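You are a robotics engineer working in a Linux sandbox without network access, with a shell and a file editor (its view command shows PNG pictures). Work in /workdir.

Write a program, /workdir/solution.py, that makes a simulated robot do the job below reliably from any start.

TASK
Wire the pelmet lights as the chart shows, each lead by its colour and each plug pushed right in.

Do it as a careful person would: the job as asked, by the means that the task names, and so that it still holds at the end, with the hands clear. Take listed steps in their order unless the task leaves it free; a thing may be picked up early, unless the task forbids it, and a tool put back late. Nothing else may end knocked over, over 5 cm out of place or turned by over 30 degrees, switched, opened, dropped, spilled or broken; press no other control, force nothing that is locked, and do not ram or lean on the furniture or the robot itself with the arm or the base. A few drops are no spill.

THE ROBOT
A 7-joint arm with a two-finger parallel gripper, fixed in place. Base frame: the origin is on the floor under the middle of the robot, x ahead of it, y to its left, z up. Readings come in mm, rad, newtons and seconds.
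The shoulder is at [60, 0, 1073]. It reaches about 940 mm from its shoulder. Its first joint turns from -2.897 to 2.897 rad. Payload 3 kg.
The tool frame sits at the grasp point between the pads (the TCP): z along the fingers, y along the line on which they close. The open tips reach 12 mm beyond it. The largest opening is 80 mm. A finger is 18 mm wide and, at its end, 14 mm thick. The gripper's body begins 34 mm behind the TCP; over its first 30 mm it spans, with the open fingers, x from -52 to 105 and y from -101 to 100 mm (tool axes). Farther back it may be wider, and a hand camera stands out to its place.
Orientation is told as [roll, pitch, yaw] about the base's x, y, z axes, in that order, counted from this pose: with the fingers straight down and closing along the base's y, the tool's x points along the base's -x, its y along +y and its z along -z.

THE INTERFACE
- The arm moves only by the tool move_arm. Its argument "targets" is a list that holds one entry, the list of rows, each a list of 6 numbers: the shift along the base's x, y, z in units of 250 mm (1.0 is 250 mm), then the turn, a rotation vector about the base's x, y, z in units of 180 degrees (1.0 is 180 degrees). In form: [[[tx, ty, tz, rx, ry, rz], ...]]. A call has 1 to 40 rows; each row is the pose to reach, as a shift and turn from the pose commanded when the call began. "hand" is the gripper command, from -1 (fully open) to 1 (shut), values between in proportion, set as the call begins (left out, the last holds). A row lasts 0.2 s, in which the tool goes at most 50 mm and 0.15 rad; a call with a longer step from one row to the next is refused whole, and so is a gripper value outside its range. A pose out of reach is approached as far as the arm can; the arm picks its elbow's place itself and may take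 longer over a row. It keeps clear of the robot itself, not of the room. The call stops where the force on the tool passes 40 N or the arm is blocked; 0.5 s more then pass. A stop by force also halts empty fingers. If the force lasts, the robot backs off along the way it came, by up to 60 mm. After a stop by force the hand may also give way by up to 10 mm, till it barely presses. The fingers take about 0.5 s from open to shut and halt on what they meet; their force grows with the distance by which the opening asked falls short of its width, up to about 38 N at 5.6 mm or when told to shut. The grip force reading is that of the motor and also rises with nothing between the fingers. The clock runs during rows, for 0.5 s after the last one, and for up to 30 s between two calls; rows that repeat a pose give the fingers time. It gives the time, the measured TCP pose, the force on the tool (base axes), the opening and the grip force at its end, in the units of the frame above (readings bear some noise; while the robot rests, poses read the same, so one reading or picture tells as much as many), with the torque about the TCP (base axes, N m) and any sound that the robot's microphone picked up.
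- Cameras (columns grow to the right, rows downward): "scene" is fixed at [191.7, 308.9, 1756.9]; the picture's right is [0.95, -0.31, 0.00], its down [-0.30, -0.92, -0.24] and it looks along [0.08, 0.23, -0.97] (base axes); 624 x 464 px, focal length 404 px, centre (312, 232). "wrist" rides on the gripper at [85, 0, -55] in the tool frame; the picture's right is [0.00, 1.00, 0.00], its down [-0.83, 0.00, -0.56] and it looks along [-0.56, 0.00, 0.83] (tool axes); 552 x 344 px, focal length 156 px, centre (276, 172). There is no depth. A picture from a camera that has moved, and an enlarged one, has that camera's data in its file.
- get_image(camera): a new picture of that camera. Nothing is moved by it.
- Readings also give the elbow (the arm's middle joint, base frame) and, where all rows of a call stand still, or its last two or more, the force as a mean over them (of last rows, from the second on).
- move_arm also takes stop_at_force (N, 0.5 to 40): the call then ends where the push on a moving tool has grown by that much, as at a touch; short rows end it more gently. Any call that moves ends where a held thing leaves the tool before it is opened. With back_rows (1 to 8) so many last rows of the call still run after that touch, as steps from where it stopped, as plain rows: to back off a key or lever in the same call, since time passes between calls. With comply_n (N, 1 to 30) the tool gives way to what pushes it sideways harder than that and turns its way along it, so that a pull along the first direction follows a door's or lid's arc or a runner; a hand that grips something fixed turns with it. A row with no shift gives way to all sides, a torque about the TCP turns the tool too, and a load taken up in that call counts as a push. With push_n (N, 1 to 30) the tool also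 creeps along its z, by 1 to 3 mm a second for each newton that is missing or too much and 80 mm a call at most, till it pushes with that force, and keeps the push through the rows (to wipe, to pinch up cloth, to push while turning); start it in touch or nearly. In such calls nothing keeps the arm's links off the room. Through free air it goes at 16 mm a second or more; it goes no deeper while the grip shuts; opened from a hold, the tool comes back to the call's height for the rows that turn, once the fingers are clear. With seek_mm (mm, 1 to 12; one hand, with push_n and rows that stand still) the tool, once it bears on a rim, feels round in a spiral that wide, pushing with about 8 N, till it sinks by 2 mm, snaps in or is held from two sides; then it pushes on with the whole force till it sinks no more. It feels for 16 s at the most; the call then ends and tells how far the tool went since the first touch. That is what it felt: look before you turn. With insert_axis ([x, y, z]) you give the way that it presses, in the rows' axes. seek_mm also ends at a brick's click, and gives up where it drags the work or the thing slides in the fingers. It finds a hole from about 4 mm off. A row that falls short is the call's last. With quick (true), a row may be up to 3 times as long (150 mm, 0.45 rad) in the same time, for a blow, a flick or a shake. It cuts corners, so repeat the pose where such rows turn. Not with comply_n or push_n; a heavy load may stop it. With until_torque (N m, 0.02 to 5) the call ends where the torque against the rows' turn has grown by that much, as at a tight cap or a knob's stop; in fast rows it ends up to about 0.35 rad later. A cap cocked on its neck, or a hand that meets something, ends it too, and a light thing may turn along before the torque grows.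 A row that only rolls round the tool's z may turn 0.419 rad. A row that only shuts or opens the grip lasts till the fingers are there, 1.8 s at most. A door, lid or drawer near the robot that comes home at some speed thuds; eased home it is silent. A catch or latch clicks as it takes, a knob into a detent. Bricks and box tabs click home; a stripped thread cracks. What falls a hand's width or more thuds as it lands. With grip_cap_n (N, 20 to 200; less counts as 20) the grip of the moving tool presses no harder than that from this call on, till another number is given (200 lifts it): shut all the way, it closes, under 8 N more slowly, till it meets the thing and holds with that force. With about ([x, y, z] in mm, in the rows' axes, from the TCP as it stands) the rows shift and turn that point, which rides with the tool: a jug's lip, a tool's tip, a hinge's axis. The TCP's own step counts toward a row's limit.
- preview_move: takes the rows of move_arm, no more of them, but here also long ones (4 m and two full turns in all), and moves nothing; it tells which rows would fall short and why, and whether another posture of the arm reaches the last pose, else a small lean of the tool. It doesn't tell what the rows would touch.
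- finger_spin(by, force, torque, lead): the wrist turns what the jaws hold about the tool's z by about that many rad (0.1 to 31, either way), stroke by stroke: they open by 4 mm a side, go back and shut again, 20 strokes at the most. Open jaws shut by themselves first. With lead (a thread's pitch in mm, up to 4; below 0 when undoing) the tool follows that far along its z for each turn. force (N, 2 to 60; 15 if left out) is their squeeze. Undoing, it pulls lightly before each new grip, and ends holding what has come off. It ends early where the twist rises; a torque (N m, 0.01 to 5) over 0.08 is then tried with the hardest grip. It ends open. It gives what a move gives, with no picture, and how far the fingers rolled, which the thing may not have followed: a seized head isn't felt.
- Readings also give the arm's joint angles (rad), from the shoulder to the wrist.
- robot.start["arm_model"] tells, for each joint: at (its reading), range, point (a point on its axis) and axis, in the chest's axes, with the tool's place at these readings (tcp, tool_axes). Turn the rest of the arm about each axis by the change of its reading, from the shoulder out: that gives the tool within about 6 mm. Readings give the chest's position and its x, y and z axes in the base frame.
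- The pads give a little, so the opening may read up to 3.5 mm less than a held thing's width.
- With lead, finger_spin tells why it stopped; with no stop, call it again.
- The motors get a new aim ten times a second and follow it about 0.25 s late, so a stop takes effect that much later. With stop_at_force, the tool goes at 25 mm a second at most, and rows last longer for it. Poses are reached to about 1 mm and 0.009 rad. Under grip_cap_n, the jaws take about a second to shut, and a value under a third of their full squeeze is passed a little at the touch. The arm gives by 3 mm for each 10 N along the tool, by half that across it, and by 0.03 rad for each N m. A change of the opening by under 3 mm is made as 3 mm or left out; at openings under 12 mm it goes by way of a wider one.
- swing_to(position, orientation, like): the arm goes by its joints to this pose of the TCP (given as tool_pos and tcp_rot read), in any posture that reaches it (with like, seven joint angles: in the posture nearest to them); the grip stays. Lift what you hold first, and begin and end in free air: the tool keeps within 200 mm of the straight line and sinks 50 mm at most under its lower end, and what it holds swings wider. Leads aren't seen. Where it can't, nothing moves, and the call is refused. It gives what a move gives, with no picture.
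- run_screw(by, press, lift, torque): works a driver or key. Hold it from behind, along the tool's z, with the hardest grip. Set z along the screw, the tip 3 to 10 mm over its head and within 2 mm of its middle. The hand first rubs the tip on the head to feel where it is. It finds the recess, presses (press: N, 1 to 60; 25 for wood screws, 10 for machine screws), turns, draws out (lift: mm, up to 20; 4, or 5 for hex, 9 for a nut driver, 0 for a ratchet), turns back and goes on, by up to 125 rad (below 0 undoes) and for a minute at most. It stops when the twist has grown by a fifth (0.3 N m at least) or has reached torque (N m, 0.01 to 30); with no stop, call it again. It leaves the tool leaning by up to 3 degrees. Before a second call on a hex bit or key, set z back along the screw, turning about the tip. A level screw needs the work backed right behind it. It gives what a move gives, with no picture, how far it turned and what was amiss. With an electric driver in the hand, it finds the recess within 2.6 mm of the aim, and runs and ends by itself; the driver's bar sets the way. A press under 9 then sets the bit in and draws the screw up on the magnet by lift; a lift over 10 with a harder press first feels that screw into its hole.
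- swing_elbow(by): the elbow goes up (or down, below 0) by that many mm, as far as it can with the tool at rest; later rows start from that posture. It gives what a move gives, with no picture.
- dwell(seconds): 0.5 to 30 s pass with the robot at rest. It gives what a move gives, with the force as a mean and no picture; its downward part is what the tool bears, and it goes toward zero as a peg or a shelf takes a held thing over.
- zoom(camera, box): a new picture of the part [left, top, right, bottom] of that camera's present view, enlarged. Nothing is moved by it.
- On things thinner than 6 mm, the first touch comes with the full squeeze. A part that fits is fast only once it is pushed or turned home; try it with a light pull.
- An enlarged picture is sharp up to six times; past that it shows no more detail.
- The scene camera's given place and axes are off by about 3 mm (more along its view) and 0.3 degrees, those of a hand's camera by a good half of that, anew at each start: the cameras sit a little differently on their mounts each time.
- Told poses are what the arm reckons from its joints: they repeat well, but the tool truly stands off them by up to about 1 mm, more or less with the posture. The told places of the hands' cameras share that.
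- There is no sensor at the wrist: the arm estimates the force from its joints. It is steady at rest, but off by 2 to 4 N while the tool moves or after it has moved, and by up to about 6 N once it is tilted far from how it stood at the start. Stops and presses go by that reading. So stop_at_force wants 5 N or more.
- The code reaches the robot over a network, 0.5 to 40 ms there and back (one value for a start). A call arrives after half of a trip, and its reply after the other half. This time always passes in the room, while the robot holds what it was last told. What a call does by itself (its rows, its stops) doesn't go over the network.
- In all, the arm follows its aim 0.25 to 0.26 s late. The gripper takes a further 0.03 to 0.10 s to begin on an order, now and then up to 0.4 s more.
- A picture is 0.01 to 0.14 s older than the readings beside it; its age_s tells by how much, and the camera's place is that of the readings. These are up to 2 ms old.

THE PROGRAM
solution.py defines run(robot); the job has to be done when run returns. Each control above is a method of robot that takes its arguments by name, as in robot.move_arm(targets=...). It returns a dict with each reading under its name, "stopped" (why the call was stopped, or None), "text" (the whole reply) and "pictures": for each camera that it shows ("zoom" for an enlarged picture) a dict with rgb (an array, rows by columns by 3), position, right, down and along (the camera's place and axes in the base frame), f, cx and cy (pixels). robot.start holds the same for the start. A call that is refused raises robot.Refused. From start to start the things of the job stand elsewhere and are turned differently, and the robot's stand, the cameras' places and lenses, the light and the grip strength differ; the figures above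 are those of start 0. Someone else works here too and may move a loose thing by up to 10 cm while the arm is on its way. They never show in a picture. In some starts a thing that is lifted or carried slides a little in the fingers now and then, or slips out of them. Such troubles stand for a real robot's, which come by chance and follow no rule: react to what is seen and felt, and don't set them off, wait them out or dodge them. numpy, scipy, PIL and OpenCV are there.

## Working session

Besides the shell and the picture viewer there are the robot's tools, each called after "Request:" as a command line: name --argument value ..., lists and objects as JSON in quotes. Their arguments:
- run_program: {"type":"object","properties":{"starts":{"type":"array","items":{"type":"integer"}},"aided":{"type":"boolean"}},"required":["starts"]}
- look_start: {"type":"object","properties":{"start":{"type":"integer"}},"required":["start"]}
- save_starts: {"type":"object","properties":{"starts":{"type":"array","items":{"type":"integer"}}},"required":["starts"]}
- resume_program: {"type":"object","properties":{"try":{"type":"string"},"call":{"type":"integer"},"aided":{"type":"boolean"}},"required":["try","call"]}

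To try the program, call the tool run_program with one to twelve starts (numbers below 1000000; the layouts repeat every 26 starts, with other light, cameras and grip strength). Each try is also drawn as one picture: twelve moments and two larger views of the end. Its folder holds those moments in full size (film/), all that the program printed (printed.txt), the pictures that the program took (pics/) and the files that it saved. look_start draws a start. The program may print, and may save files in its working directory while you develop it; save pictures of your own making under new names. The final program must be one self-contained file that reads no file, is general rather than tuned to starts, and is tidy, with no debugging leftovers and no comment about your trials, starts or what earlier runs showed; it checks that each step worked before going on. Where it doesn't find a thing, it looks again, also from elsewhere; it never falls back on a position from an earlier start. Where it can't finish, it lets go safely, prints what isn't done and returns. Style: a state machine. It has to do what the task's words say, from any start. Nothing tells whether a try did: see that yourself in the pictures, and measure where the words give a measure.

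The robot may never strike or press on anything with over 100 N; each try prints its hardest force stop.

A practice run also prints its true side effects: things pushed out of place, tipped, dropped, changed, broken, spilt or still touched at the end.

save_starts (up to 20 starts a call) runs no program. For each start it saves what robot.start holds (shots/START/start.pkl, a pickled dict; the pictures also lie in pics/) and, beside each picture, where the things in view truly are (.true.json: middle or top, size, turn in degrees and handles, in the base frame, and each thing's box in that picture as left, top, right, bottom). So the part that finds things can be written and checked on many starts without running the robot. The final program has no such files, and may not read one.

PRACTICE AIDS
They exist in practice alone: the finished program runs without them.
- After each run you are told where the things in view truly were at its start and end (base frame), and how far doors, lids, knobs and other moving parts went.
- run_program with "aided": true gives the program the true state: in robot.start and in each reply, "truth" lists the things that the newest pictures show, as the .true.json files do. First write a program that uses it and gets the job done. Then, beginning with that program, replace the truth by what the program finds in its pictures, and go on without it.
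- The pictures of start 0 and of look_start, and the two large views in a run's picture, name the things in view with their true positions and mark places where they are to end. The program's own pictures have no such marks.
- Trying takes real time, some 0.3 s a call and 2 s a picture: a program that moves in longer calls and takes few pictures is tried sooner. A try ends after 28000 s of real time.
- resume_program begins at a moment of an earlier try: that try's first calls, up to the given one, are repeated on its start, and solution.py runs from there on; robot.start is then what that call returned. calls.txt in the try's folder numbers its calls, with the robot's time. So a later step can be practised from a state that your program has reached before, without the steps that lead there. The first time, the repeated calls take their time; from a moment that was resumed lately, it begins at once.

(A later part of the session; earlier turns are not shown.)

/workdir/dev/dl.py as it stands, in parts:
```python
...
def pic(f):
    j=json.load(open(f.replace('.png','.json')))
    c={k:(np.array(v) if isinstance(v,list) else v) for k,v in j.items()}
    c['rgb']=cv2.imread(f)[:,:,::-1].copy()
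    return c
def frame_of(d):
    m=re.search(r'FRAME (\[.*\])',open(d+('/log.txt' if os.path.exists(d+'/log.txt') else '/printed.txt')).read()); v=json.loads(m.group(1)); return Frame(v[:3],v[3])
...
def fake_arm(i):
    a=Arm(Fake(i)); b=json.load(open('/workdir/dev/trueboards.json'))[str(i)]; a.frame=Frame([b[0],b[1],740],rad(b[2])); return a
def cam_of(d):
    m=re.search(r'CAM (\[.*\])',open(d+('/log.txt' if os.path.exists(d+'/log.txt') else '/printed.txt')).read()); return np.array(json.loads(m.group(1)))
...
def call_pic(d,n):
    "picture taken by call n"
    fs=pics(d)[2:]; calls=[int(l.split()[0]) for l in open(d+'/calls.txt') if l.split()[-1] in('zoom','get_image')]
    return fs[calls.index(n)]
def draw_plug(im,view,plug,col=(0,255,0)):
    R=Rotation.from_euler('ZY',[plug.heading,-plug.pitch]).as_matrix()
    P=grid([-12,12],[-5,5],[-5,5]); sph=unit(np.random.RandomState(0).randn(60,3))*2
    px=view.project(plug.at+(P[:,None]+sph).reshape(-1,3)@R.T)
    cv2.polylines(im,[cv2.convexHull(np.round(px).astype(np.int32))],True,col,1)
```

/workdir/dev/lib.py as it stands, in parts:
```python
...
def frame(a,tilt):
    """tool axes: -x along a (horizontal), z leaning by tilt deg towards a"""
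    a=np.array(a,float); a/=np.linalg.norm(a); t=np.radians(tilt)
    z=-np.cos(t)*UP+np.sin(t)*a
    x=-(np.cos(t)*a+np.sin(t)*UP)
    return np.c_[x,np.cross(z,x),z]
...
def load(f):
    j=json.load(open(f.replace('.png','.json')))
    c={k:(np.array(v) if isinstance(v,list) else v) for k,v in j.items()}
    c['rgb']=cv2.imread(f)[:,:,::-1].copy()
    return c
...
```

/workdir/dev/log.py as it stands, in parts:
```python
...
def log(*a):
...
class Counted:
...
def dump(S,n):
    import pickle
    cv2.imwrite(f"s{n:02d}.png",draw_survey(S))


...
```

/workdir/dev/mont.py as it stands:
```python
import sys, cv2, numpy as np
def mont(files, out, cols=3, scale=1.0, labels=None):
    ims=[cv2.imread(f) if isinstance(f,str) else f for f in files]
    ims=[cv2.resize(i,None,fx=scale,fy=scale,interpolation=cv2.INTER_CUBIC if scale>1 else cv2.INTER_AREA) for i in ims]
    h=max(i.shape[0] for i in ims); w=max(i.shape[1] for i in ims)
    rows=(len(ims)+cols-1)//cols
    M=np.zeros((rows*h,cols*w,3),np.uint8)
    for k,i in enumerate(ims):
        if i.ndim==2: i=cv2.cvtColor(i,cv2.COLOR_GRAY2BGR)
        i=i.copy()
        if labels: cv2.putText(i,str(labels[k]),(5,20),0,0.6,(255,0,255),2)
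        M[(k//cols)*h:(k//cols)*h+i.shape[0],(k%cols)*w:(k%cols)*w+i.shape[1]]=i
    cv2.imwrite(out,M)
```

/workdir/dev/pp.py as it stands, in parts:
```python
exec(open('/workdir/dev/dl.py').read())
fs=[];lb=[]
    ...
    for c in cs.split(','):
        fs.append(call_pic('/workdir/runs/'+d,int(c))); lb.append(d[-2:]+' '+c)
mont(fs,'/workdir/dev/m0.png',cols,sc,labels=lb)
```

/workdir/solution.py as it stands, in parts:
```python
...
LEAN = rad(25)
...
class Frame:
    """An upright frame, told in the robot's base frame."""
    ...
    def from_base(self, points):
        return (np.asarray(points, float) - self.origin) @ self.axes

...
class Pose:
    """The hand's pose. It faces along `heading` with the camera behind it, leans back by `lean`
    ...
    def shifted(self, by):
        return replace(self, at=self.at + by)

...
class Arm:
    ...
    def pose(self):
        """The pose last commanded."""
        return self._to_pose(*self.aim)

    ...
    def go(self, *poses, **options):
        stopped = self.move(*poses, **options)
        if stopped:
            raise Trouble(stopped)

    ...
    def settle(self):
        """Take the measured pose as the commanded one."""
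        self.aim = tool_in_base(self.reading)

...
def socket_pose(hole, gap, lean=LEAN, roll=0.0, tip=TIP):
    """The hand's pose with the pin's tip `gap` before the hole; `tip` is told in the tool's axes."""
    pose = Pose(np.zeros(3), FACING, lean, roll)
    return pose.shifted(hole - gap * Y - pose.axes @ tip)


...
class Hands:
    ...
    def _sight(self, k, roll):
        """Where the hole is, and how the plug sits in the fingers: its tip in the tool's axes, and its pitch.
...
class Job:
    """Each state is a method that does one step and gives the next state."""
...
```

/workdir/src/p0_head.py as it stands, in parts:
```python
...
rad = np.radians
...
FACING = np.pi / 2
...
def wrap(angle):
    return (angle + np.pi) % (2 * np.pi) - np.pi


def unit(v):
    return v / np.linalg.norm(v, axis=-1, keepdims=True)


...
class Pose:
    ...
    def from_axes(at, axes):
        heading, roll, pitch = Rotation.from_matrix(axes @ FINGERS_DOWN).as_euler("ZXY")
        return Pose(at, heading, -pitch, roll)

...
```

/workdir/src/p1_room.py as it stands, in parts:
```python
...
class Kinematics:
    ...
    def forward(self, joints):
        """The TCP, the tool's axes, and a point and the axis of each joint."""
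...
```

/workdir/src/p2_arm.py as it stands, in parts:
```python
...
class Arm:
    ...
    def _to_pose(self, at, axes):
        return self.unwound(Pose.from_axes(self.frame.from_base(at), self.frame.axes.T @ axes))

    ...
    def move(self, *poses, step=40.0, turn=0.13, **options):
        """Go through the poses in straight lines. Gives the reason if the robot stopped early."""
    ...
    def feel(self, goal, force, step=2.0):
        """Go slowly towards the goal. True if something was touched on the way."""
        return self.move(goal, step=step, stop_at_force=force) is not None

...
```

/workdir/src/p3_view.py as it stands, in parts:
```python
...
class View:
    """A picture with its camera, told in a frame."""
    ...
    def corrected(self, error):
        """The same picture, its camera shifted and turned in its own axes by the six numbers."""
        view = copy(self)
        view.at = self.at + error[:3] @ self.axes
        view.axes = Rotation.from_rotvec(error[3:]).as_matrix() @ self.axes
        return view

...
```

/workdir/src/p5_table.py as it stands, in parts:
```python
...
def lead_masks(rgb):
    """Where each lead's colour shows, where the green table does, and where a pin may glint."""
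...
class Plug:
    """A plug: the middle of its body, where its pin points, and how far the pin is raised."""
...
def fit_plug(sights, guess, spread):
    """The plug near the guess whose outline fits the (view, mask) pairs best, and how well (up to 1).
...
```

View /workdir/dev/m0.png

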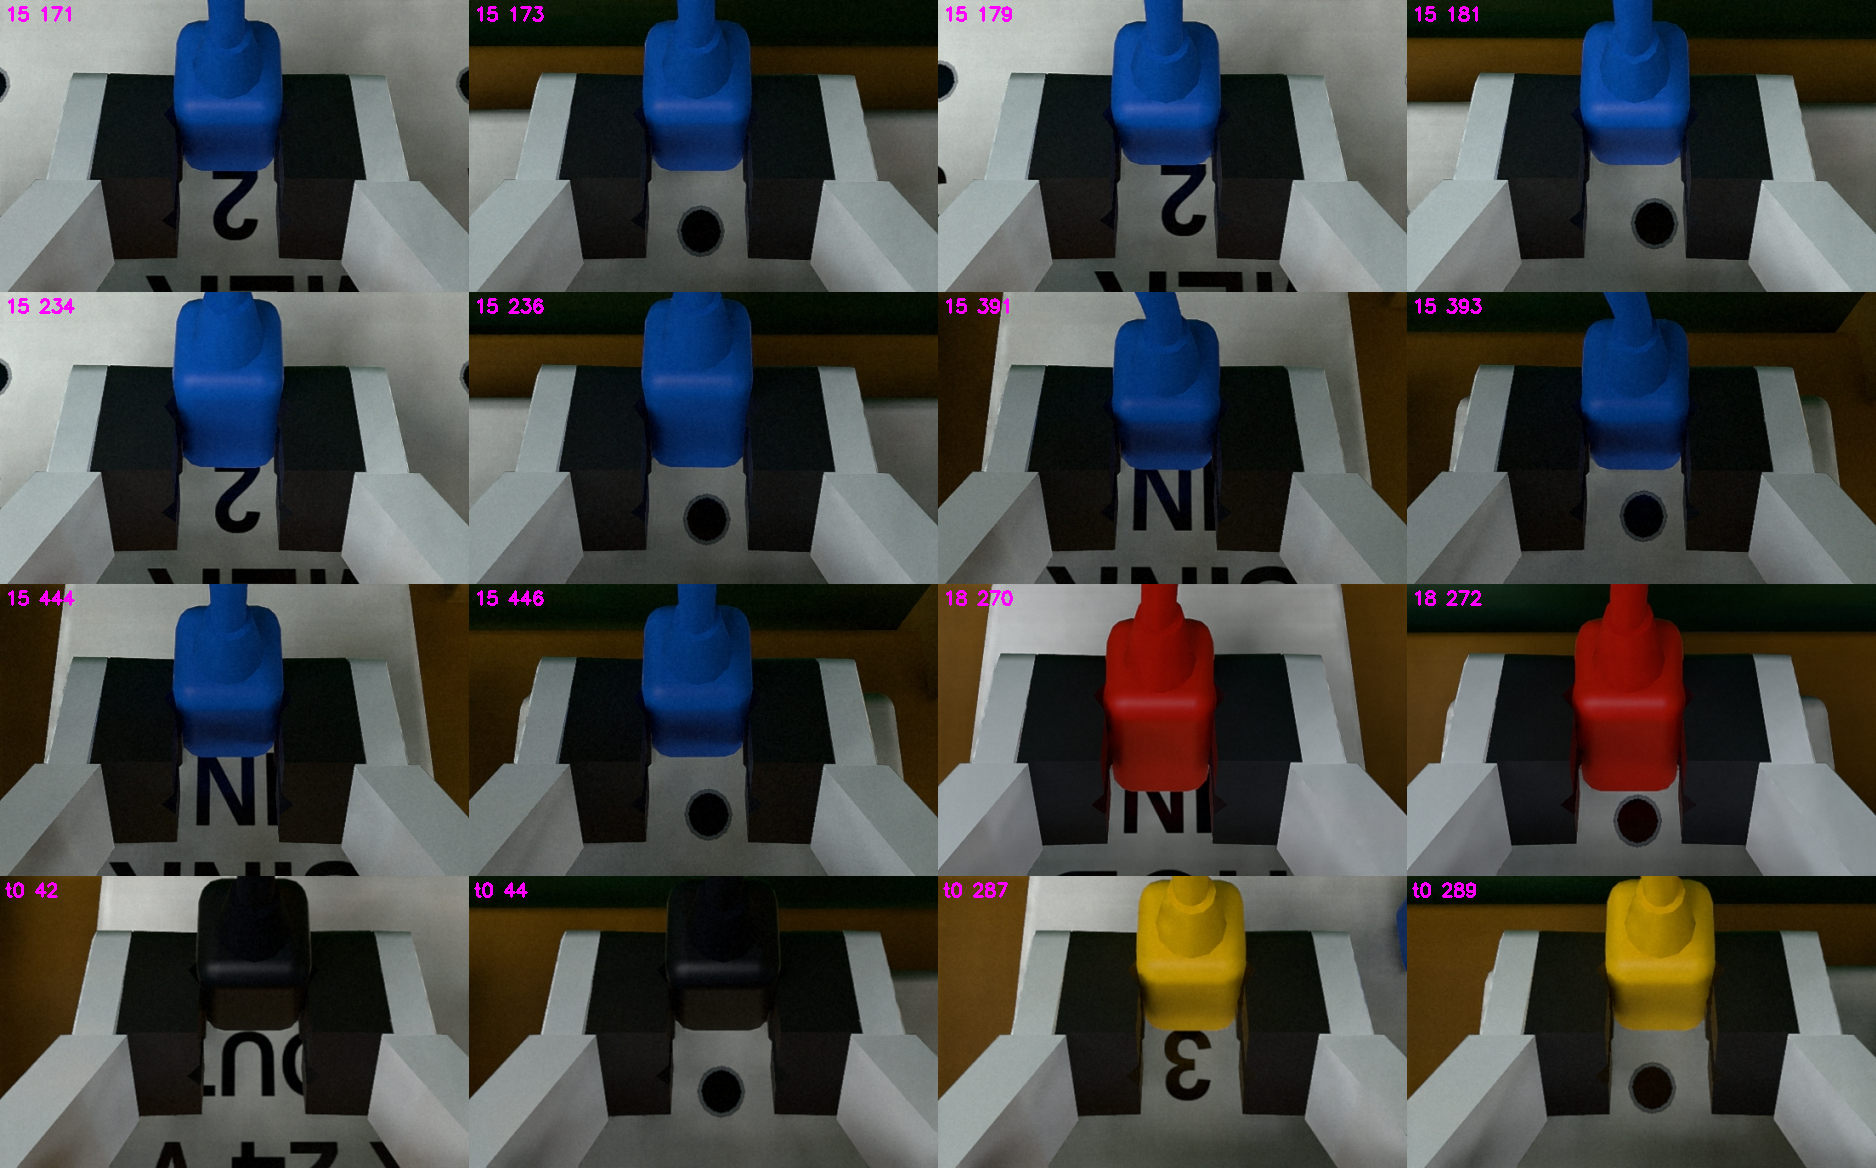

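```bash
cd /workdir; cat > dev/t_lean.py <<'EOF'
exec(open('/workdir/dev/dl.py').read())
d='/workdir/runs/'+sys.argv[1]; i=int(d.split('start')[-1])%26
a=fake_arm(i); a.frame=frame_of(d)
J={}
for l in open(d+'/joints.txt'):
    if '[' in l: J[int(l.split()[0])]=np.array(json.loads(l[l.index('['):]))
for c in map(int,sys.argv[2].split(',')):
    t,R,_,_=a.kinematics.forward(J[c]); p=a._to_pose(t,R)
    print(c,np.round(p.at,1),np.round(np.degrees([wrap(p.heading),p.lean,p.roll]),1),J[c])
EOF
python3 dev/t_lean.py 016_start15 172,174,175,176,182,183,189,190,191,235,237,238,392,394,395,445,447,448,449; python3 - <<'EOF'
import json,glob
f=sorted(glob.glob('/workdir/shots/0/pics/*.true.json'))
print(f); j=json.load(open(f[0])); 
for t in (j if isinstance(j,list) else j.get('things',j))[:3]: print(t)
EOF
```

```text
172 [ 22.4 -39.   45.8] [90.2 25.1  0.2] [ 0.319  0.654  0.258  2.15   0.408 -0.073 -0.709]
174 [ 23.  -35.   59.5] [90.3 28.3  0.2] [ 0.236  0.648  0.344  2.169  0.4   -0.131 -0.733]
175 [ 21.7 -25.3  57.2] [90.3 27.9  0.6] [ 0.267  0.663  0.318  2.131  0.4   -0.101 -0.719]
176 [ 21.6 -24.5  57.1] [90.2 27.6 -0. ] [ 0.297  0.66   0.29   2.128  0.4   -0.099 -0.709]
182 [ 23.6 -35.4  60.4] [89.9 32.8  0.1] [ 0.112  0.693  0.463  2.197  0.342 -0.253 -0.74 ]
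183 [ 24.2 -30.2  60.4] [90.  32.3  0.2] [ 0.134  0.693  0.443  2.176  0.347 -0.227 -0.735]
189 [ 23.9 -35.9  55.6] [89.6 30.8 -0.1] [ 0.173  0.682  0.405  2.183  0.368 -0.213 -0.731]
190 [ 21.5 -26.4  56.5] [90.  30.3  0.2] [ 0.209  0.684  0.377  2.15   0.374 -0.175 -0.723]
191 [ 23.  -25.7  55.8] [90.2 29.7 -0.2] [ 0.23   0.681  0.354  2.143  0.375 -0.161 -0.721]
235 [ 23.2 -38.9  46.1] [89.7 25.3  0.1] [ 0.803  0.663 -0.171  2.011  1.358  0.147 -1.412]
237 [ 22.9 -35.1  59.2] [89.8 22.  -0.1] [ 0.904  0.646 -0.293  2.033  1.143  0.223 -1.173]
238 [ 21.1 -17.2  58.9] [90.1 21.2  0.3] [ 0.927  0.682 -0.326  1.977  1.075  0.269 -1.091]
392 [-310.9  -38.5   46.3] [89.8 25.2 -0. ] [-1.684 -0.696  2.859  2.11   0.574 -0.044 -0.086]
394 [-309.8  -36.1   54.4] [90.1 29.5 -0.2] [-1.611 -0.73   2.852  2.026  1.173 -0.087 -0.621]
395 [-311.1  -28.    53.9] [90.2 29.5  0. ] [-1.569 -0.757  2.798  1.99   1.222 -0.044 -0.648]
445 [-309.6  -39.4   44.9] [90.2 24.7  0.2] [ 0.354  0.813  0.672  1.983 -1.6    0.447  1.454]
447 [-309.1  -35.8   56.6] [90.3 28.5  0.4] [ 0.361  0.782  0.661  1.99  -1.709  0.424  1.564]
448 [-311.3  -25.8   56.2] [90.6 28.6  0.5] [ 0.37   0.803  0.658  1.957 -1.689  0.424  1.532]
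449 [-310.8  -22.6   56.6] [90.4 28.4  0.3] [ 0.374  0.806  0.656  1.948 -1.672  0.429  1.515]
['/workdir/shots/0/pics/000_scene.true.json', '/workdir/shots/0/pics/000_wrist.true.json']
{'name': 'black lead', 'centre': [561.0, 509.0, 743.0], 'corners': [[433.0, 561.0, 747.0], [423.0, 516.0, 747.0], [676.0, 465.0, 742.0], [682.0, 498.0, 742.0]], 'top_z': 747.0, 'box': [367, 197, 467, 223]}
{'name': 'black plug', 'centre': [402.0, 521.0, 747.0], 'size': [14.0, 14.0, 48.0], 'yaw': -76.0, 'tilt': 90, 'foot_top_z': [740.0, 754.0], 'box': [351, 220, 369, 227]}
{'name': 'black plug', 'centre': [412.0, 566.0, 747.0], 'size': [14.0, 14.0, 48.0], 'yaw': 79.0, 'tilt': 90, 'foot_top_z': [740.0, 754.0], 'box': [349, 203, 367, 210]}
```

```bash
cd /workdir; ls dev; ls runs | tail -30; cat build.sh; ls runs/016_start15 | head -30; grep -l "resume\|arm_model" dev/*.py
```

```text
__pycache__
a1.py
bf.py
boards.json
colstat.py
dl.py
ed.py
geo.py
geo2.py
geo3.py
held.py
lay.py
lg.sh
lib.py
log.py
m0.png
m1.png
m2.png
mont.py
plugstat.py
pp.py
starts.py
sv.py
t_chart.py
t_chart2.py
t_ik.py
t_lean.py
t_p2.py
t_plan.py
t_sing.py
trueboards.json
x1.py
x2.py
x3.py
x4.py
x5.py
009_start24
009_start25
009_start3
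009_start7
009_start8
010_start12
010_start14
010_start19
010_start20
010_start23
010_start3
010_start7
010_start9
011_start13
011_start4
012_start0
012_start13
012_start24
013_start0
013_start13
013_start24
014_start24
015_start0
015_start13
015_start15
015_start18
016_start0
016_start13
016_start15
016_start18
#!/bin/bash
# usage: build.sh [more files to append]
cd /workdir; cat src/p[0-9]*.py "$@" > solution.py
python3 -m py_compile solution.py && wc -l solution.py
calls.txt
film
film.png
joints.txt
log.txt
pics
printed.txt
s01.png
s02.png
s03.png
s04.png
s05.png
s06.png
s07.png
s08.png
s09.png
s10.png
s11.png
s12.png
s13.png
s14.png
s15.png
s16.png
s17.png
solution.py
```

```bash
cd /workdir; head -50 dev/x5.py; grep -n "start" dev/x[1-4].py | head
```

```text
def run(robot):
    s=robot.start
    print(s['text'][:900])
    print([k for k in s])
    for rows in ([[0,0,0,0,0,0],[0,0,0.1,0,0,0],[0,0,0.2,0,0,0]],):
        print(robot.preview_move(targets=[rows])['text'][:600])
        r=robot.move_arm(targets=[rows]); print(r['text'][:900])
dev/x1.py:5:    F,s=find_board(View(robot.start['pictures']['scene'],Frame()))
dev/x2.py:5:    F,s=find_board(View(robot.start['pictures']['scene'],Frame()))
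dev/x3.py:4:    F,s=find_board(View(robot.start['pictures']['scene'],Frame()))
```

```bash
cd /workdir; cat > dev/mkx.py <<'EOF'
# usage: mkx.py run_start exp.py  -> builds solution.py for a resumed experiment
exec(open('/workdir/dev/dl.py').read())
d='/workdir/runs/'+sys.argv[1]
j=json.load(open(d+'/pics/000_wrist.json'))
i=int(d.split('start')[-1])
S=pickle.load(open(f'/workdir/shots/{i}/start.pkl','rb'))
P={k:(np.array(v).tolist() if k!='rgb' else None) for k,v in S['pictures']['wrist'].items()}
P2={k:(np.array(v).tolist() if k!='rgb' else None) for k,v in S['pictures']['scene'].items()}
st={k:S[k] for k in ('arm_model','chest position','tool_pos','tcp_rot','opening')}
F=frame_of(d)
head=f'''
ST={json.loads(json.dumps(st,default=lambda a:np.array(a).tolist()))!r}
PW={P!r}
PS={P2!r}
def resumed(robot):
    r=Counted(robot); now=robot.start
    pw={{k:np.array(v) for k,v in PW.items()}}; pw['rgb']=np.zeros((344,552,3),np.uint8)
    ps={{k:np.array(v) for k,v in PS.items()}}; ps['rgb']=np.zeros((464,624,3),np.uint8)
    r.start=dict(ST,pictures={{'wrist':pw,'scene':ps}})
    job=Job(r); a=job.arm
    a.frame=Frame({F.origin.tolist()},{F.yaw}); a.camera_errors['wrist']=np.array({cam_of(d).tolist()})
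    a.reading=r.dwell(seconds=0.5); a.settle(); a.opening=0 if a.reading['opening']<16 else a.reading['opening']
    job.chart=['blue','black','black','red','blue','yellow','red','yellow']
    return job
def P_(*a):
    log(*a); print(open('log.txt').read().splitlines()[-1])
def tr(a,label=''):
    a.robot.zoom(camera='wrist',box=[200,100,350,200]); m=a.measured
    axes=m.axes@Pose(0,0.0,LEAN).axes.T
    for t in a.robot.last.get('truth',[]):
        if t['name'].endswith(' plug') and np.linalg.norm(a.frame.from_base(t['centre'])-m.at)<40:
            P_(label,'hand',m,'plug',a.frame.from_base(t['centre']),'inhand',(a.frame.from_base(t['centre'])-m.at)@axes,'tilt',t['tilt'],t.get('foot_top_z'),'F',np.array(a.reading['force'])@a.frame.axes,'T',np.array(a.reading['torque'])@a.frame.axes*1000,a.snapped)
'''
open('/workdir/dev/_x.py','w').write(head+open(sys.argv[2]).read())
os.system('/workdir/build.sh dev/log.py dev/_x.py')
EOF
cat > dev/e1.py <<'EOF'
def run(robot):
    job=resumed(robot); a=job.arm; h=job.hands; k=4
    tr(a,'start')
    hole,tip,pitch=h._sight(k,0.0); P_('pitch',np.degrees(pitch),'tip',tip)
    a.go(socket_pose(hole-1.3*X,6,LEAN,0,tip),step=8); tr(a,'before')
    for n in range(12):
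        a.go(a.pose.shifted((5 if n==0 else 1.5)*Y),step=1.5); tr(a,f'step{n}')
        if a.snapped: break
EOF
python3 dev/mkx.py 016_start15 dev/e1.py
```

```text
1532 solution.py
```

Request:
resume_program --try "016_start15" --call 170 --aided true

```text
start 15: the program ran to its end; ended at 393 s after 28 calls; force stops 0; side effects: pl blue lead a is still touched; picture: runs/017_start15/film.png
truly, at the start (base frame, mm): black lead middle [655.0, 93.0, 743.0]; black plug middle [550.0, 213.0, 747.0], turned -120.0 degrees; black plug middle [588.0, 238.0, 747.0], turned 35.0 degrees; red lead middle [316.0, 351.0, 743.0]; red plug middle [432.0, 236.0, 747.0], turned 105.0 degrees; red plug middle [453.0, 278.0, 747.0], turned -66.0 degrees; blue lead middle [576.0, 61.0, 743.0]; blue plug middle [448.0, 156.0, 747.0], turned -144.0 degrees; blue plug middle [481.0, 189.0, 747.0], turned -130.0 degrees; yellow lead middle [304.0, 455.0, 743.0]; yellow plug middle [440.0, 388.0, 747.0], turned -33.0 degrees; yellow plug middle [467.0, 422.0, 747.0], turned 167.0 degrees; wiring chart middle [731.0, 483.0, 1013.0], turned -45.0 degrees
truly, at the end (base frame, mm): black lead middle [404.0, 333.0, 758.0]; black plug middle [484.0, 462.0, 789.0], turned 47.0 degrees; black plug middle [548.0, 398.0, 789.0], turned 48.0 degrees; red lead middle [316.0, 351.0, 743.0]; blue lead middle [563.0, 127.0, 772.0]; blue plug middle [613.0, 333.0, 789.0], turned 46.0 degrees; blue plug middle [678.0, -94.0, 747.0], turned 42.0 degrees; yellow lead middle [512.0, 212.0, 760.0]; yellow plug middle [362.0, 388.0, 749.0], turned -126.0 degrees; yellow plug middle [692.0, 56.0, 747.0], turned 39.0 degrees; wiring chart middle [731.0, 483.0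, 1013.0], turned -45.0 degrees
[2] start hand (23.0,-39.3,69.7 h90 l25 r0) plug [22.9, -33.6, 57.5] inhand [5.7, 0.0, -12.2] tilt 95 [791.0, 809.0] F [-0.8, -0.0, -0.6] T [127.4, -169.6, -90.0] False
[6] pitch -4.19 tip [-22.4, 0.0, 20.6]
[8] before hand (21.8,-35.4,59.8 h90 l25 r0) plug [21.5, -29.3, 47.5] inhand [6.1, 0.3, -12.3] tilt 95 [781.0, 799.0] F [0.1, 0.0, -1.1] T [127.5, -254.5, -70.0] False
[10] step0 hand (22.0,-29.6,59.7 h90 l25 r0) plug [21.5, -23.7, 47.5] inhand [5.9, 0.6, -12.2] tilt 95 [781.0, 799.0] F [0.1, 0.4, -1.7] T [162.7, -105.9, 60.0] False
[12] step1 hand (21.9,-28.8,59.5 h90 l25 r0) plug [22.2, -23.0, 47.5] inhand [5.8, -0.3, -12.0] tilt 95 [781.0, 799.0] F [0.4, 0.8, -1.5] T [261.8, -162.4, 40.0] False
[14] step2 hand (21.7,-27.3,58.9 h90 l25 r0) plug [21.5, -22.3, 46.5] inhand [5.0, 0.2, -12.4] tilt 92 [781.0, 797.0] F [0.1, -2.5, -1.6] T [77.9, -134.3, 20.0] False
[16] step3 hand (21.6,-26.8,58.9 h90 l25 r0) plug [21.5, -20.9, 46.5] inhand [6.0, 0.1, -12.4] tilt 92 [781.0, 797.0] F [0.4, -4.0, -2.0] T [106.2, -134.3, 60.0] False
[18] step4 hand (22.0,-26.0,58.8 h90 l25 r0) plug [21.5, -20.9, 46.5] inhand [5.2, 0.5, -12.3] tilt 92 [781.0, 797.0] F [0.5, -6.2, -1.7] T [70.8, -84.8, 140.0] False
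[20] step5 hand (21.8,-25.0,59.0 h90 l25 r0) plug [21.5, -19.4, 46.5] inhand [5.7, 0.3, -12.5] tilt 92 [781.0, 797.0] F [0.0, -9.3, -0.8] T [-70.6, -169.8, 30.0] False
[22] step6 hand (21.8,-24.5,59.0 h90 l25 r0) plug [21.5, -19.4, 46.5] inhand [5.1, 0.3, -12.5] tilt 92 [781.0, 797.0] F [-0.6, -11.5, -0.2] T [-113.0, -169.8, -70.0] False
[24] step7 hand (21.8,-23.6,59.0 h90 l24 r0) plug [21.5, -18.0, 46.5] inhand [5.7, 0.4, -12.4] tilt 92 [781.0, 797.0] F [-2.0, -13.9, 0.4] T [-6.9, -162.6, -50.0] False
[26] step8 hand (21.9,-22.1,59.2 h90 l25 r-0) plug [21.5, -16.6, 46.5] inhand [5.6, 0.5, -12.7] tilt 92 [781.0, 797.0] F [-0.5, -12.7, 0.1] T [-21.1, -148.5, 40.0] False
[28] step9 hand (21.8,-20.5,59.1 h90 l25 r0) plug [21.5, -15.2, 46.5] inhand [5.4, 0.4, -12.6] tilt 92 [781.0, 797.0] F [-1.1, -12.9, 0.0] T [7.3, -261.6, 50.0] True
```

```bash
cd /workdir; cat > dev/e1.py <<'EOF'
def run(robot):
    job=resumed(robot); a=job.arm; h=job.hands; k=4
    hole,tip,pitch=h._sight(k,0.0); P_('pitch',np.degrees(pitch),'tip',tip,hole)
    a.go(socket_pose(hole,6,LEAN-pitch,0,tip),step=8); tr(a,'before')
    for n in range(14):
        a.go(a.pose.shifted((5 if n==0 else 1.5)*Y),step=1.5); tr(a,f'step{n}')
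        if a.snapped: break
EOF
python3 dev/mkx.py 016_start15 dev/e1.py
```

```text
1531 solution.py
```

Request:
resume_program --try "016_start15" --call 170 --aided true

```text
start 15: the program ran to its end; ended at 396 s after 33 calls; force stops 0; side effects: pl blue lead a is still touched; picture: runs/018_start15/film.png
truly, at the start (base frame, mm): black lead middle [655.0, 93.0, 743.0]; black plug middle [550.0, 213.0, 747.0], turned -120.0 degrees; black plug middle [588.0, 238.0, 747.0], turned 35.0 degrees; red lead middle [316.0, 351.0, 743.0]; red plug middle [432.0, 236.0, 747.0], turned 105.0 degrees; red plug middle [453.0, 278.0, 747.0], turned -66.0 degrees; blue lead middle [576.0, 61.0, 743.0]; blue plug middle [448.0, 156.0, 747.0], turned -144.0 degrees; blue plug middle [481.0, 189.0, 747.0], turned -130.0 degrees; yellow lead middle [304.0, 455.0, 743.0]; yellow plug middle [440.0, 388.0, 747.0], turned -33.0 degrees; yellow plug middle [467.0, 422.0, 747.0], turned 167.0 degrees; wiring chart middle [731.0, 483.0, 1013.0], turned -45.0 degrees
truly, at the end (base frame, mm): black lead middle [404.0, 333.0, 758.0]; black plug middle [484.0, 462.0, 789.0], turned 47.0 degrees; black plug middle [548.0, 398.0, 789.0], turned 48.0 degrees; red lead middle [316.0, 351.0, 743.0]; blue lead middle [563.0, 127.0, 771.0]; blue plug middle [613.0, 333.0, 788.0], turned 55.0 degrees; blue plug middle [678.0, -93.0, 747.0], turned 40.0 degrees; yellow lead middle [512.0, 212.0, 760.0]; yellow plug middle [362.0, 388.0, 749.0], turned -126.0 degrees; yellow plug middle [692.0, 56.0, 747.0], turned 39.0 degrees; wiring chart middle [731.0, 483.0, 1013.0], turned -45.0 degrees
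[5] pitch -3.09 tip [-22.6, 0.0, 20.2] [23.3, 0.0, 50.4]
[7] before hand (23.5,-34.9,57.6 h90 l28 r-0) plug [23.6, -28.6, 45.5] inhand [5.6, -0.1, -12.4] tilt 98 [778.0, 799.0] F [0.0, 0.0, -0.6] T [127.5, -325.2, -60.0] False
[9] step0 hand (23.2,-30.8,57.3 h90 l28 r-0) plug [22.9, -25.1, 45.5] inhand [5.1, 0.4, -12.1] tilt 98 [778.0, 798.0] F [0.6, 0.7, -1.0] T [141.6, -226.2, 10.0] False
[11] step1 hand (21.9,-28.9,56.4 h90 l28 r-0) plug [21.5, -22.3, 44.5] inhand [6.0, 0.5, -12.2] tilt 97 [777.0, 797.0] F [-1.6, 0.4, -2.4] T [-0.0, 42.4, 80.0] False
[13] step2 hand (21.9,-28.4,56.4 h90 l28 r-0) plug [21.5, -22.3, 44.5] inhand [5.5, 0.5, -12.2] tilt 97 [777.0, 797.0] F [-1.6, -2.0, -2.0] T [21.3, -49.5, 90.0] False
[15] step3 hand (21.9,-27.4,56.4 h90 l28 r0) plug [21.5, -20.9, 44.5] inhand [5.9, 0.4, -12.2] tilt 97 [777.0, 797.0] F [-2.5, -3.4, -1.5] T [113.3, -141.3, 170.0] False
[17] step4 hand (21.9,-27.1,56.4 h90 l28 r0) plug [21.5, -20.9, 44.5] inhand [5.7, 0.4, -12.2] tilt 97 [777.0, 797.0] F [-3.1, -7.1, -0.6] T [99.1, -141.3, 190.0] False
[19] step5 hand (22.0,-27.0,56.5 h90 l28 r0) plug [21.5, -20.9, 44.5] inhand [5.6, 0.5, -12.3] tilt 97 [777.0, 797.0] F [-2.7, -10.3, -0.1] T [-28.2, -141.4, 180.0] False
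[21] step6 hand (22.0,-26.4,56.5 h90 l28 r0) plug [21.5, -20.9, 44.5] inhand [5.0, 0.5, -12.2] tilt 97 [777.0, 797.0] F [-3.0, -14.8, 1.2] T [-56.5, -141.5, 160.0] False
[23] step7 hand (22.0,-26.2,56.5 h90 l28 r0) plug [22.2, -20.2, 44.5] inhand [5.5, -0.2, -12.3] tilt 97 [777.0, 797.0] F [-3.5, -18.0, 2.1] T [-70.6, -141.5, 150.0] False
[25] step8 hand (22.0,-25.8,56.6 h90 l27 r0) plug [21.5, -19.4, 44.5] inhand [5.9, 0.5, -12.4] tilt 97 [777.0, 797.0] F [-5.0, -21.1, 2.9] T [49.6, -176.7, 150.0] False
[27] step9 hand (22.3,-25.4,56.9 h90 l27 r0) plug [21.5, -19.4, 44.5] inhand [5.4, 0.8, -12.6] tilt 97 [778.0, 797.0] F [-4.9, -24.8, 3.8] T [-14.1, -70.7, 50.0] False
[29] step10 hand (22.3,-24.7,57.0 h90 l27 r0) plug [22.2, -18.7, 45.5] inhand [5.5, 0.1, -11.7] tilt 97 [778.0, 797.0] F [-5.3, -29.8, 4.9] T [-21.1, -148.5, 170.0] False
[31] step11 hand (22.0,-24.1,57.3 h90 l27 r0) plug [22.2, -18.7, 45.5] inhand [5.0, -0.2, -12.0] tilt 96 [778.0, 797.0] F [-5.6, -32.7, 5.4] T [-56.4, -198.0, 180.0] False
[33] step12 hand (22.2,-20.0,57.9 h90 l27 r0) plug [21.5, -15.2, 45.5] inhand [4.3, 0.7, -12.6] tilt 95 [779.0, 798.0] F [-4.4, -23.8, 5.3] T [-176.6, -176.9, 70.0] True
```

```bash
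cd /workdir; cat > dev/t_h.py <<'EOF'
exec(open('/workdir/dev/dl.py').read())
d='/workdir/runs/016_start15'; F=frame_of(d); E=cam_of(d)
ims=[]
for c in (171,173,234,236):
    p=pic(call_pic(d,c)); v=View(p,F).corrected(E)
    # hand pose from the camera
    v0=View(p,F)
    cam=np.array([[0,1,0],[-0.83,0,-0.56],[-0.56,0,0.83]]); cam=unit(cam)
    R=v0.axes.T@cam; at=v0.at-R@np.array([85,0,-55.])
    m=Pose.from_axes(at,R); print(c,np.round(at,1),np.degrees([m.heading,m.lean,m.roll]).round(1),v.focal,v.centre)
    mask=lead_masks(v.rgb)['blue']
    im=v.rgb[:,:,::-1].copy()
    for al in (3,5,7):
        g=Plug('blue',at+np.array([0,al,-8.3]),FACING,0)
        pl,match=fit_plug([(v,mask)],g,(0,1,1,0,rad(3)))
        print('   ',np.round(pl.at-at,1),round(np.degrees(pl.pitch),1),round(match,2))
        if al==5: draw_plug(im,v,pl)
    ims.append(im)
mont(ims,'/workdir/dev/m0.png',2,1.2)
EOF
python3 dev/t_h.py
```

```text
171 [ 23.5 -38.8  71.8] [90.3 25.2  0.2] 870.1 [ 270.5 -157.7]
    [  0.8   3.  -10.3] 0.2 0.89
    [  0.8   5.  -10.9] 1.8 0.9
    [  0.7   7.  -11.4] 3.0 0.9
173 [ 23.2 -39.2  47.4] [90.3 25.2  0.2] 870.1 [ 270.5 -157.7]
    [  0.8   3.  -10.5] 0.8 0.89
    [  0.8   5.  -11. ] 1.8 0.9
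    [  0.6   7.  -11.5] 3.0 0.9
234 [ 23.6 -38.5  71.5] [89.8 25.5  0.1] 870.1 [ 270.5 -157.7]
    [  0.7   3.  -11.1] 7.6 1.0
    [  0.6   5.  -11.6] 8.8 1.0
    [  0.6   7.  -12.1] 10.0 1.0
236 [ 23.8 -38.5  47.7] [89.8 25.4  0.1] 870.1 [ 270.5 -157.7]
    [  0.6   3.  -11.2] 8.0 1.0
    [  0.7   5.  -11.7] 9.2 1.0
    [  0.6   7.  -12.2] 10.5 1.0
```

View /workdir/dev/m0.png

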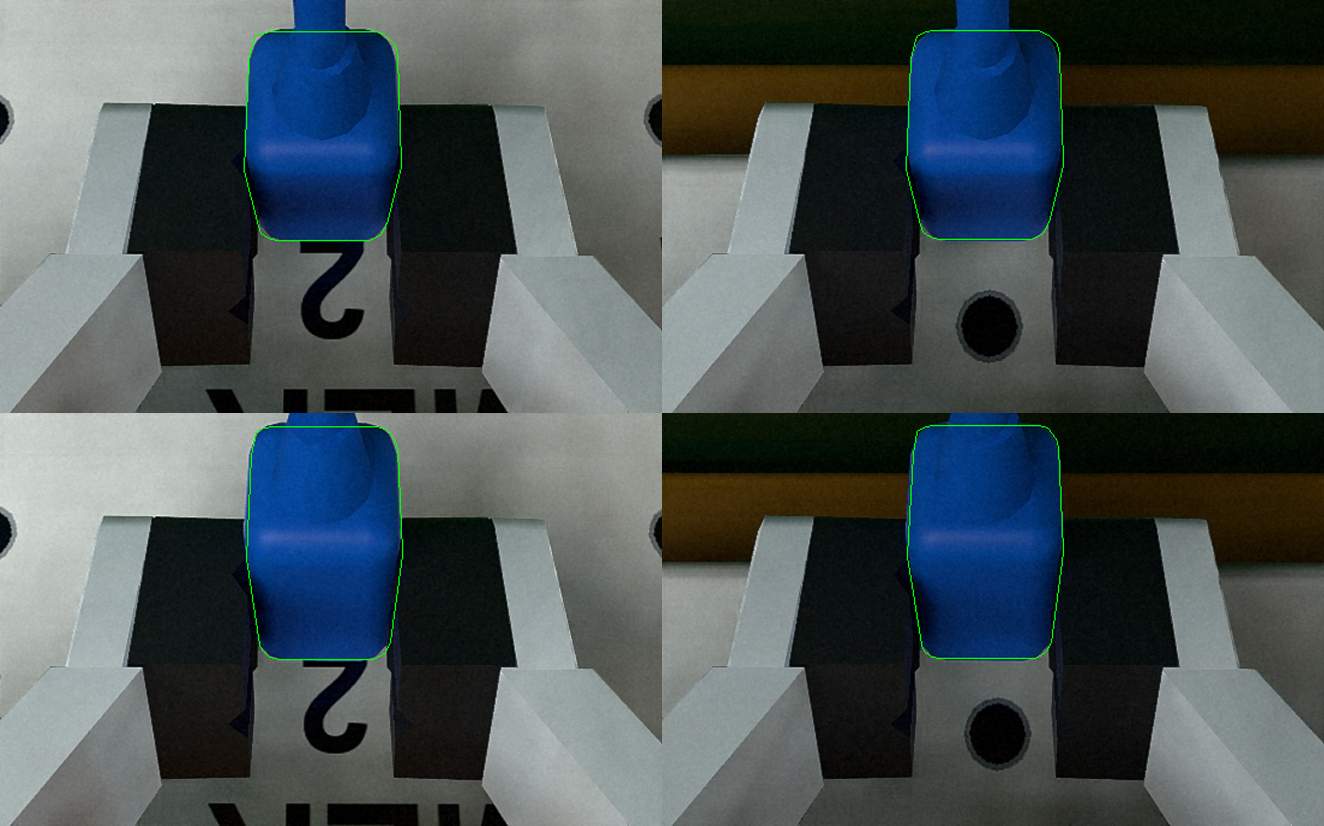

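```bash
cd /workdir; cat > dev/e1.py <<'EOF'
def run(robot):
    job=resumed(robot); a=job.arm; h=job.hands; k=4
    hole,tip,pitch=h._sight(k,0.0); P_('pitch',np.degrees(pitch),'tip',tip,hole)
    a.go(socket_pose(hole,6,LEAN+rad(5),0,tip),step=8); tr(a,'before')
    a.feel(a.pose.shifted(36*Y),18,1.5); tr(a,'18'); print(a.reading['text'][:400])
    if a.snapped: return
    p=a.pose
    r=a.move(p.shifted(2.5*Z),p.shifted(-2.5*Z),p,step=1.25,push_n=20,insert_axis=(a.frame.axes@Y).tolist()); print(r,a.reading['text'][:400])
    tr(a,'wiggled')
EOF
python3 dev/mkx.py 016_start15 dev/e1.py
```

```text
1533 solution.py
```

Request:
resume_program --try "016_start15" --call 170 --aided true

```text
start 15: the program ran to its end; ended at 388 s after 11 calls; force stops 0; side effects: pl blue lead a is still touched; pl blue lead is still touched; picture: runs/019_start15/film.png
truly, at the start (base frame, mm): black lead middle [655.0, 93.0, 743.0]; black plug middle [550.0, 213.0, 747.0], turned -120.0 degrees; black plug middle [588.0, 238.0, 747.0], turned 35.0 degrees; red lead middle [316.0, 351.0, 743.0]; red plug middle [432.0, 236.0, 747.0], turned 105.0 degrees; red plug middle [453.0, 278.0, 747.0], turned -66.0 degrees; blue lead middle [576.0, 61.0, 743.0]; blue plug middle [448.0, 156.0, 747.0], turned -144.0 degrees; blue plug middle [481.0, 189.0, 747.0], turned -130.0 degrees; yellow lead middle [304.0, 455.0, 743.0]; yellow plug middle [440.0, 388.0, 747.0], turned -33.0 degrees; yellow plug middle [467.0, 422.0, 747.0], turned 167.0 degrees; wiring chart middle [731.0, 483.0, 1013.0], turned -45.0 degrees
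truly, at the end (base frame, mm): black lead middle [404.0, 333.0, 758.0]; black plug middle [484.0, 462.0, 789.0], turned 47.0 degrees; black plug middle [548.0, 398.0, 789.0], turned 48.0 degrees; red lead middle [316.0, 351.0, 743.0]; blue lead middle [562.0, 126.0, 769.0]; blue plug middle [609.0, 329.0, 787.0], turned 49.0 degrees; blue plug middle [678.0, -93.0, 747.0], turned 57.0 degrees; yellow lead middle [512.0, 212.0, 760.0]; yellow plug middle [362.0, 388.0, 749.0], turned -126.0 degrees; yellow plug middle [692.0, 56.0, 747.0], turned 39.0 degrees; wiring chart middle [731.0, 483.0, 1013.0], turned -45.0 degrees
[5] pitch -3.09 tip [-22.6, 0.0, 20.2] [23.3, 0.0, 50.4]
[7] before hand (23.0,-35.3,56.8 h90 l30 r-0) plug [22.2, -28.6, 45.5] inhand [5.7, 0.9, -11.8] tilt 100 [777.0, 799.0] F [-0.1, 0.1, -0.6] T [184.1, -339.3, -80.0] False
[9] 18 hand (22.3,-27.9,55.3 h90 l30 r0) plug [21.5, -20.9, 43.5] inhand [6.1, 0.7, -12.3] tilt 99 [775.0, 797.0] F [-2.5, -1.3, -2.4] T [169.8, -169.6, 0.0] False
time: 385.2
tool_pos: [604.6, 323.5, 797.8]
tcp_rot: [0.004, -0.515, 0.784]
force: [-2.7, 0.9, -2.4]
torque: [0.0, -0.24, 0.0]
opening: 12.9
grip_force: 36.0
joint angles: [0.225, 0.679, 0.361, 2.149, 0.386, -0.159, -0.728]
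elbow: [304.9, 85.8, 1270.0]
joints allow a turn about the tool's z of: [3.665, -4.538]
chest position: [0.0, 0.1, 1073.0]
chest axes: [[1.0, 0.0, 0.0], [0.0, 1.0, 0.0], [0.0, 
None time: 387.6
tool_pos: [605.1, 324.3, 798.1]
tcp_rot: [0.007, -0.513, 0.778]
force: [-17.0, -9.4, 0.9]
torque: [-0.01, -0.2, -0.02]
opening: 12.9
grip_force: 36.3
joint angles: [0.234, 0.679, 0.353, 2.143, 0.389, -0.152, -0.723]
elbow: [305.3, 87.9, 1270.1]
joints allow a turn about the tool's z of: [3.665, -4.363]
chest position: [-0.4, -0.1, 1073.0]
chest axes: [[1.0, 0.0, 0.0004], [0.0, 1.0, 0.0
[11] wiggled hand (22.0,-26.9,55.6 h90 l29 r0) plug [21.5, -20.9, 44.5] inhand [5.2, 0.5, -11.5] tilt 99 [776.0, 797.0] F [-5.4, -18.7, 0.9] T [134.5, -148.4, -20.0] False
```

```bash
cd /workdir; cat > dev/t_cal.py <<'EOF'
exec(open('/workdir/dev/dl.py').read())
# first hover pairs of each run: plugs lying flat
cases=[]
for d in sorted(glob.glob('/workdir/runs/016_start*')):
    L=[l for l in open(d+'/log.txt') if ' hover ' in l]
    for a,b in zip(L,L[1:]):
        ma,mb=(re.match(r'\[(\d+)\] hover (\w+)\(([-\d.]+),([-\d.]+),([-\d.]+) h([-\d]+) p([-\d.]+)\) ([\d.]+)',x) for x in (a,b))
        if int(mb[1])-int(ma[1])==2: cases.append((d,int(ma[1]),int(mb[1]),mb[2],[float(mb[i]) for i in range(3,9)]))
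pickle.dump(cases,open('/workdir/dev/hovers.pkl','wb'))
ims=[];lb=[]
for d,a,b,c,v in cases[::4][:8]:
    F=frame_of(d);E=cam_of(d)
    for n in (a,b):
        V=View(pic(call_pic(d,n)),F).corrected(E); im=np.clip(V.rgb[:,:,::-1]*1.4,0,255).astype(np.uint8).copy()
        draw_plug(im,V,Plug(c,np.array(v[:3]),rad(v[3]),rad(v[4])),(255,255,255)); ims.append(im); lb.append(f'{d[-2:]} {n} z{v[2]} p{v[4]}')
mont(ims,'/workdir/dev/m0.png',4,0.85,labels=lb); print(len(cases))
EOF
python3 dev/t_cal.py
```

```text
38
```

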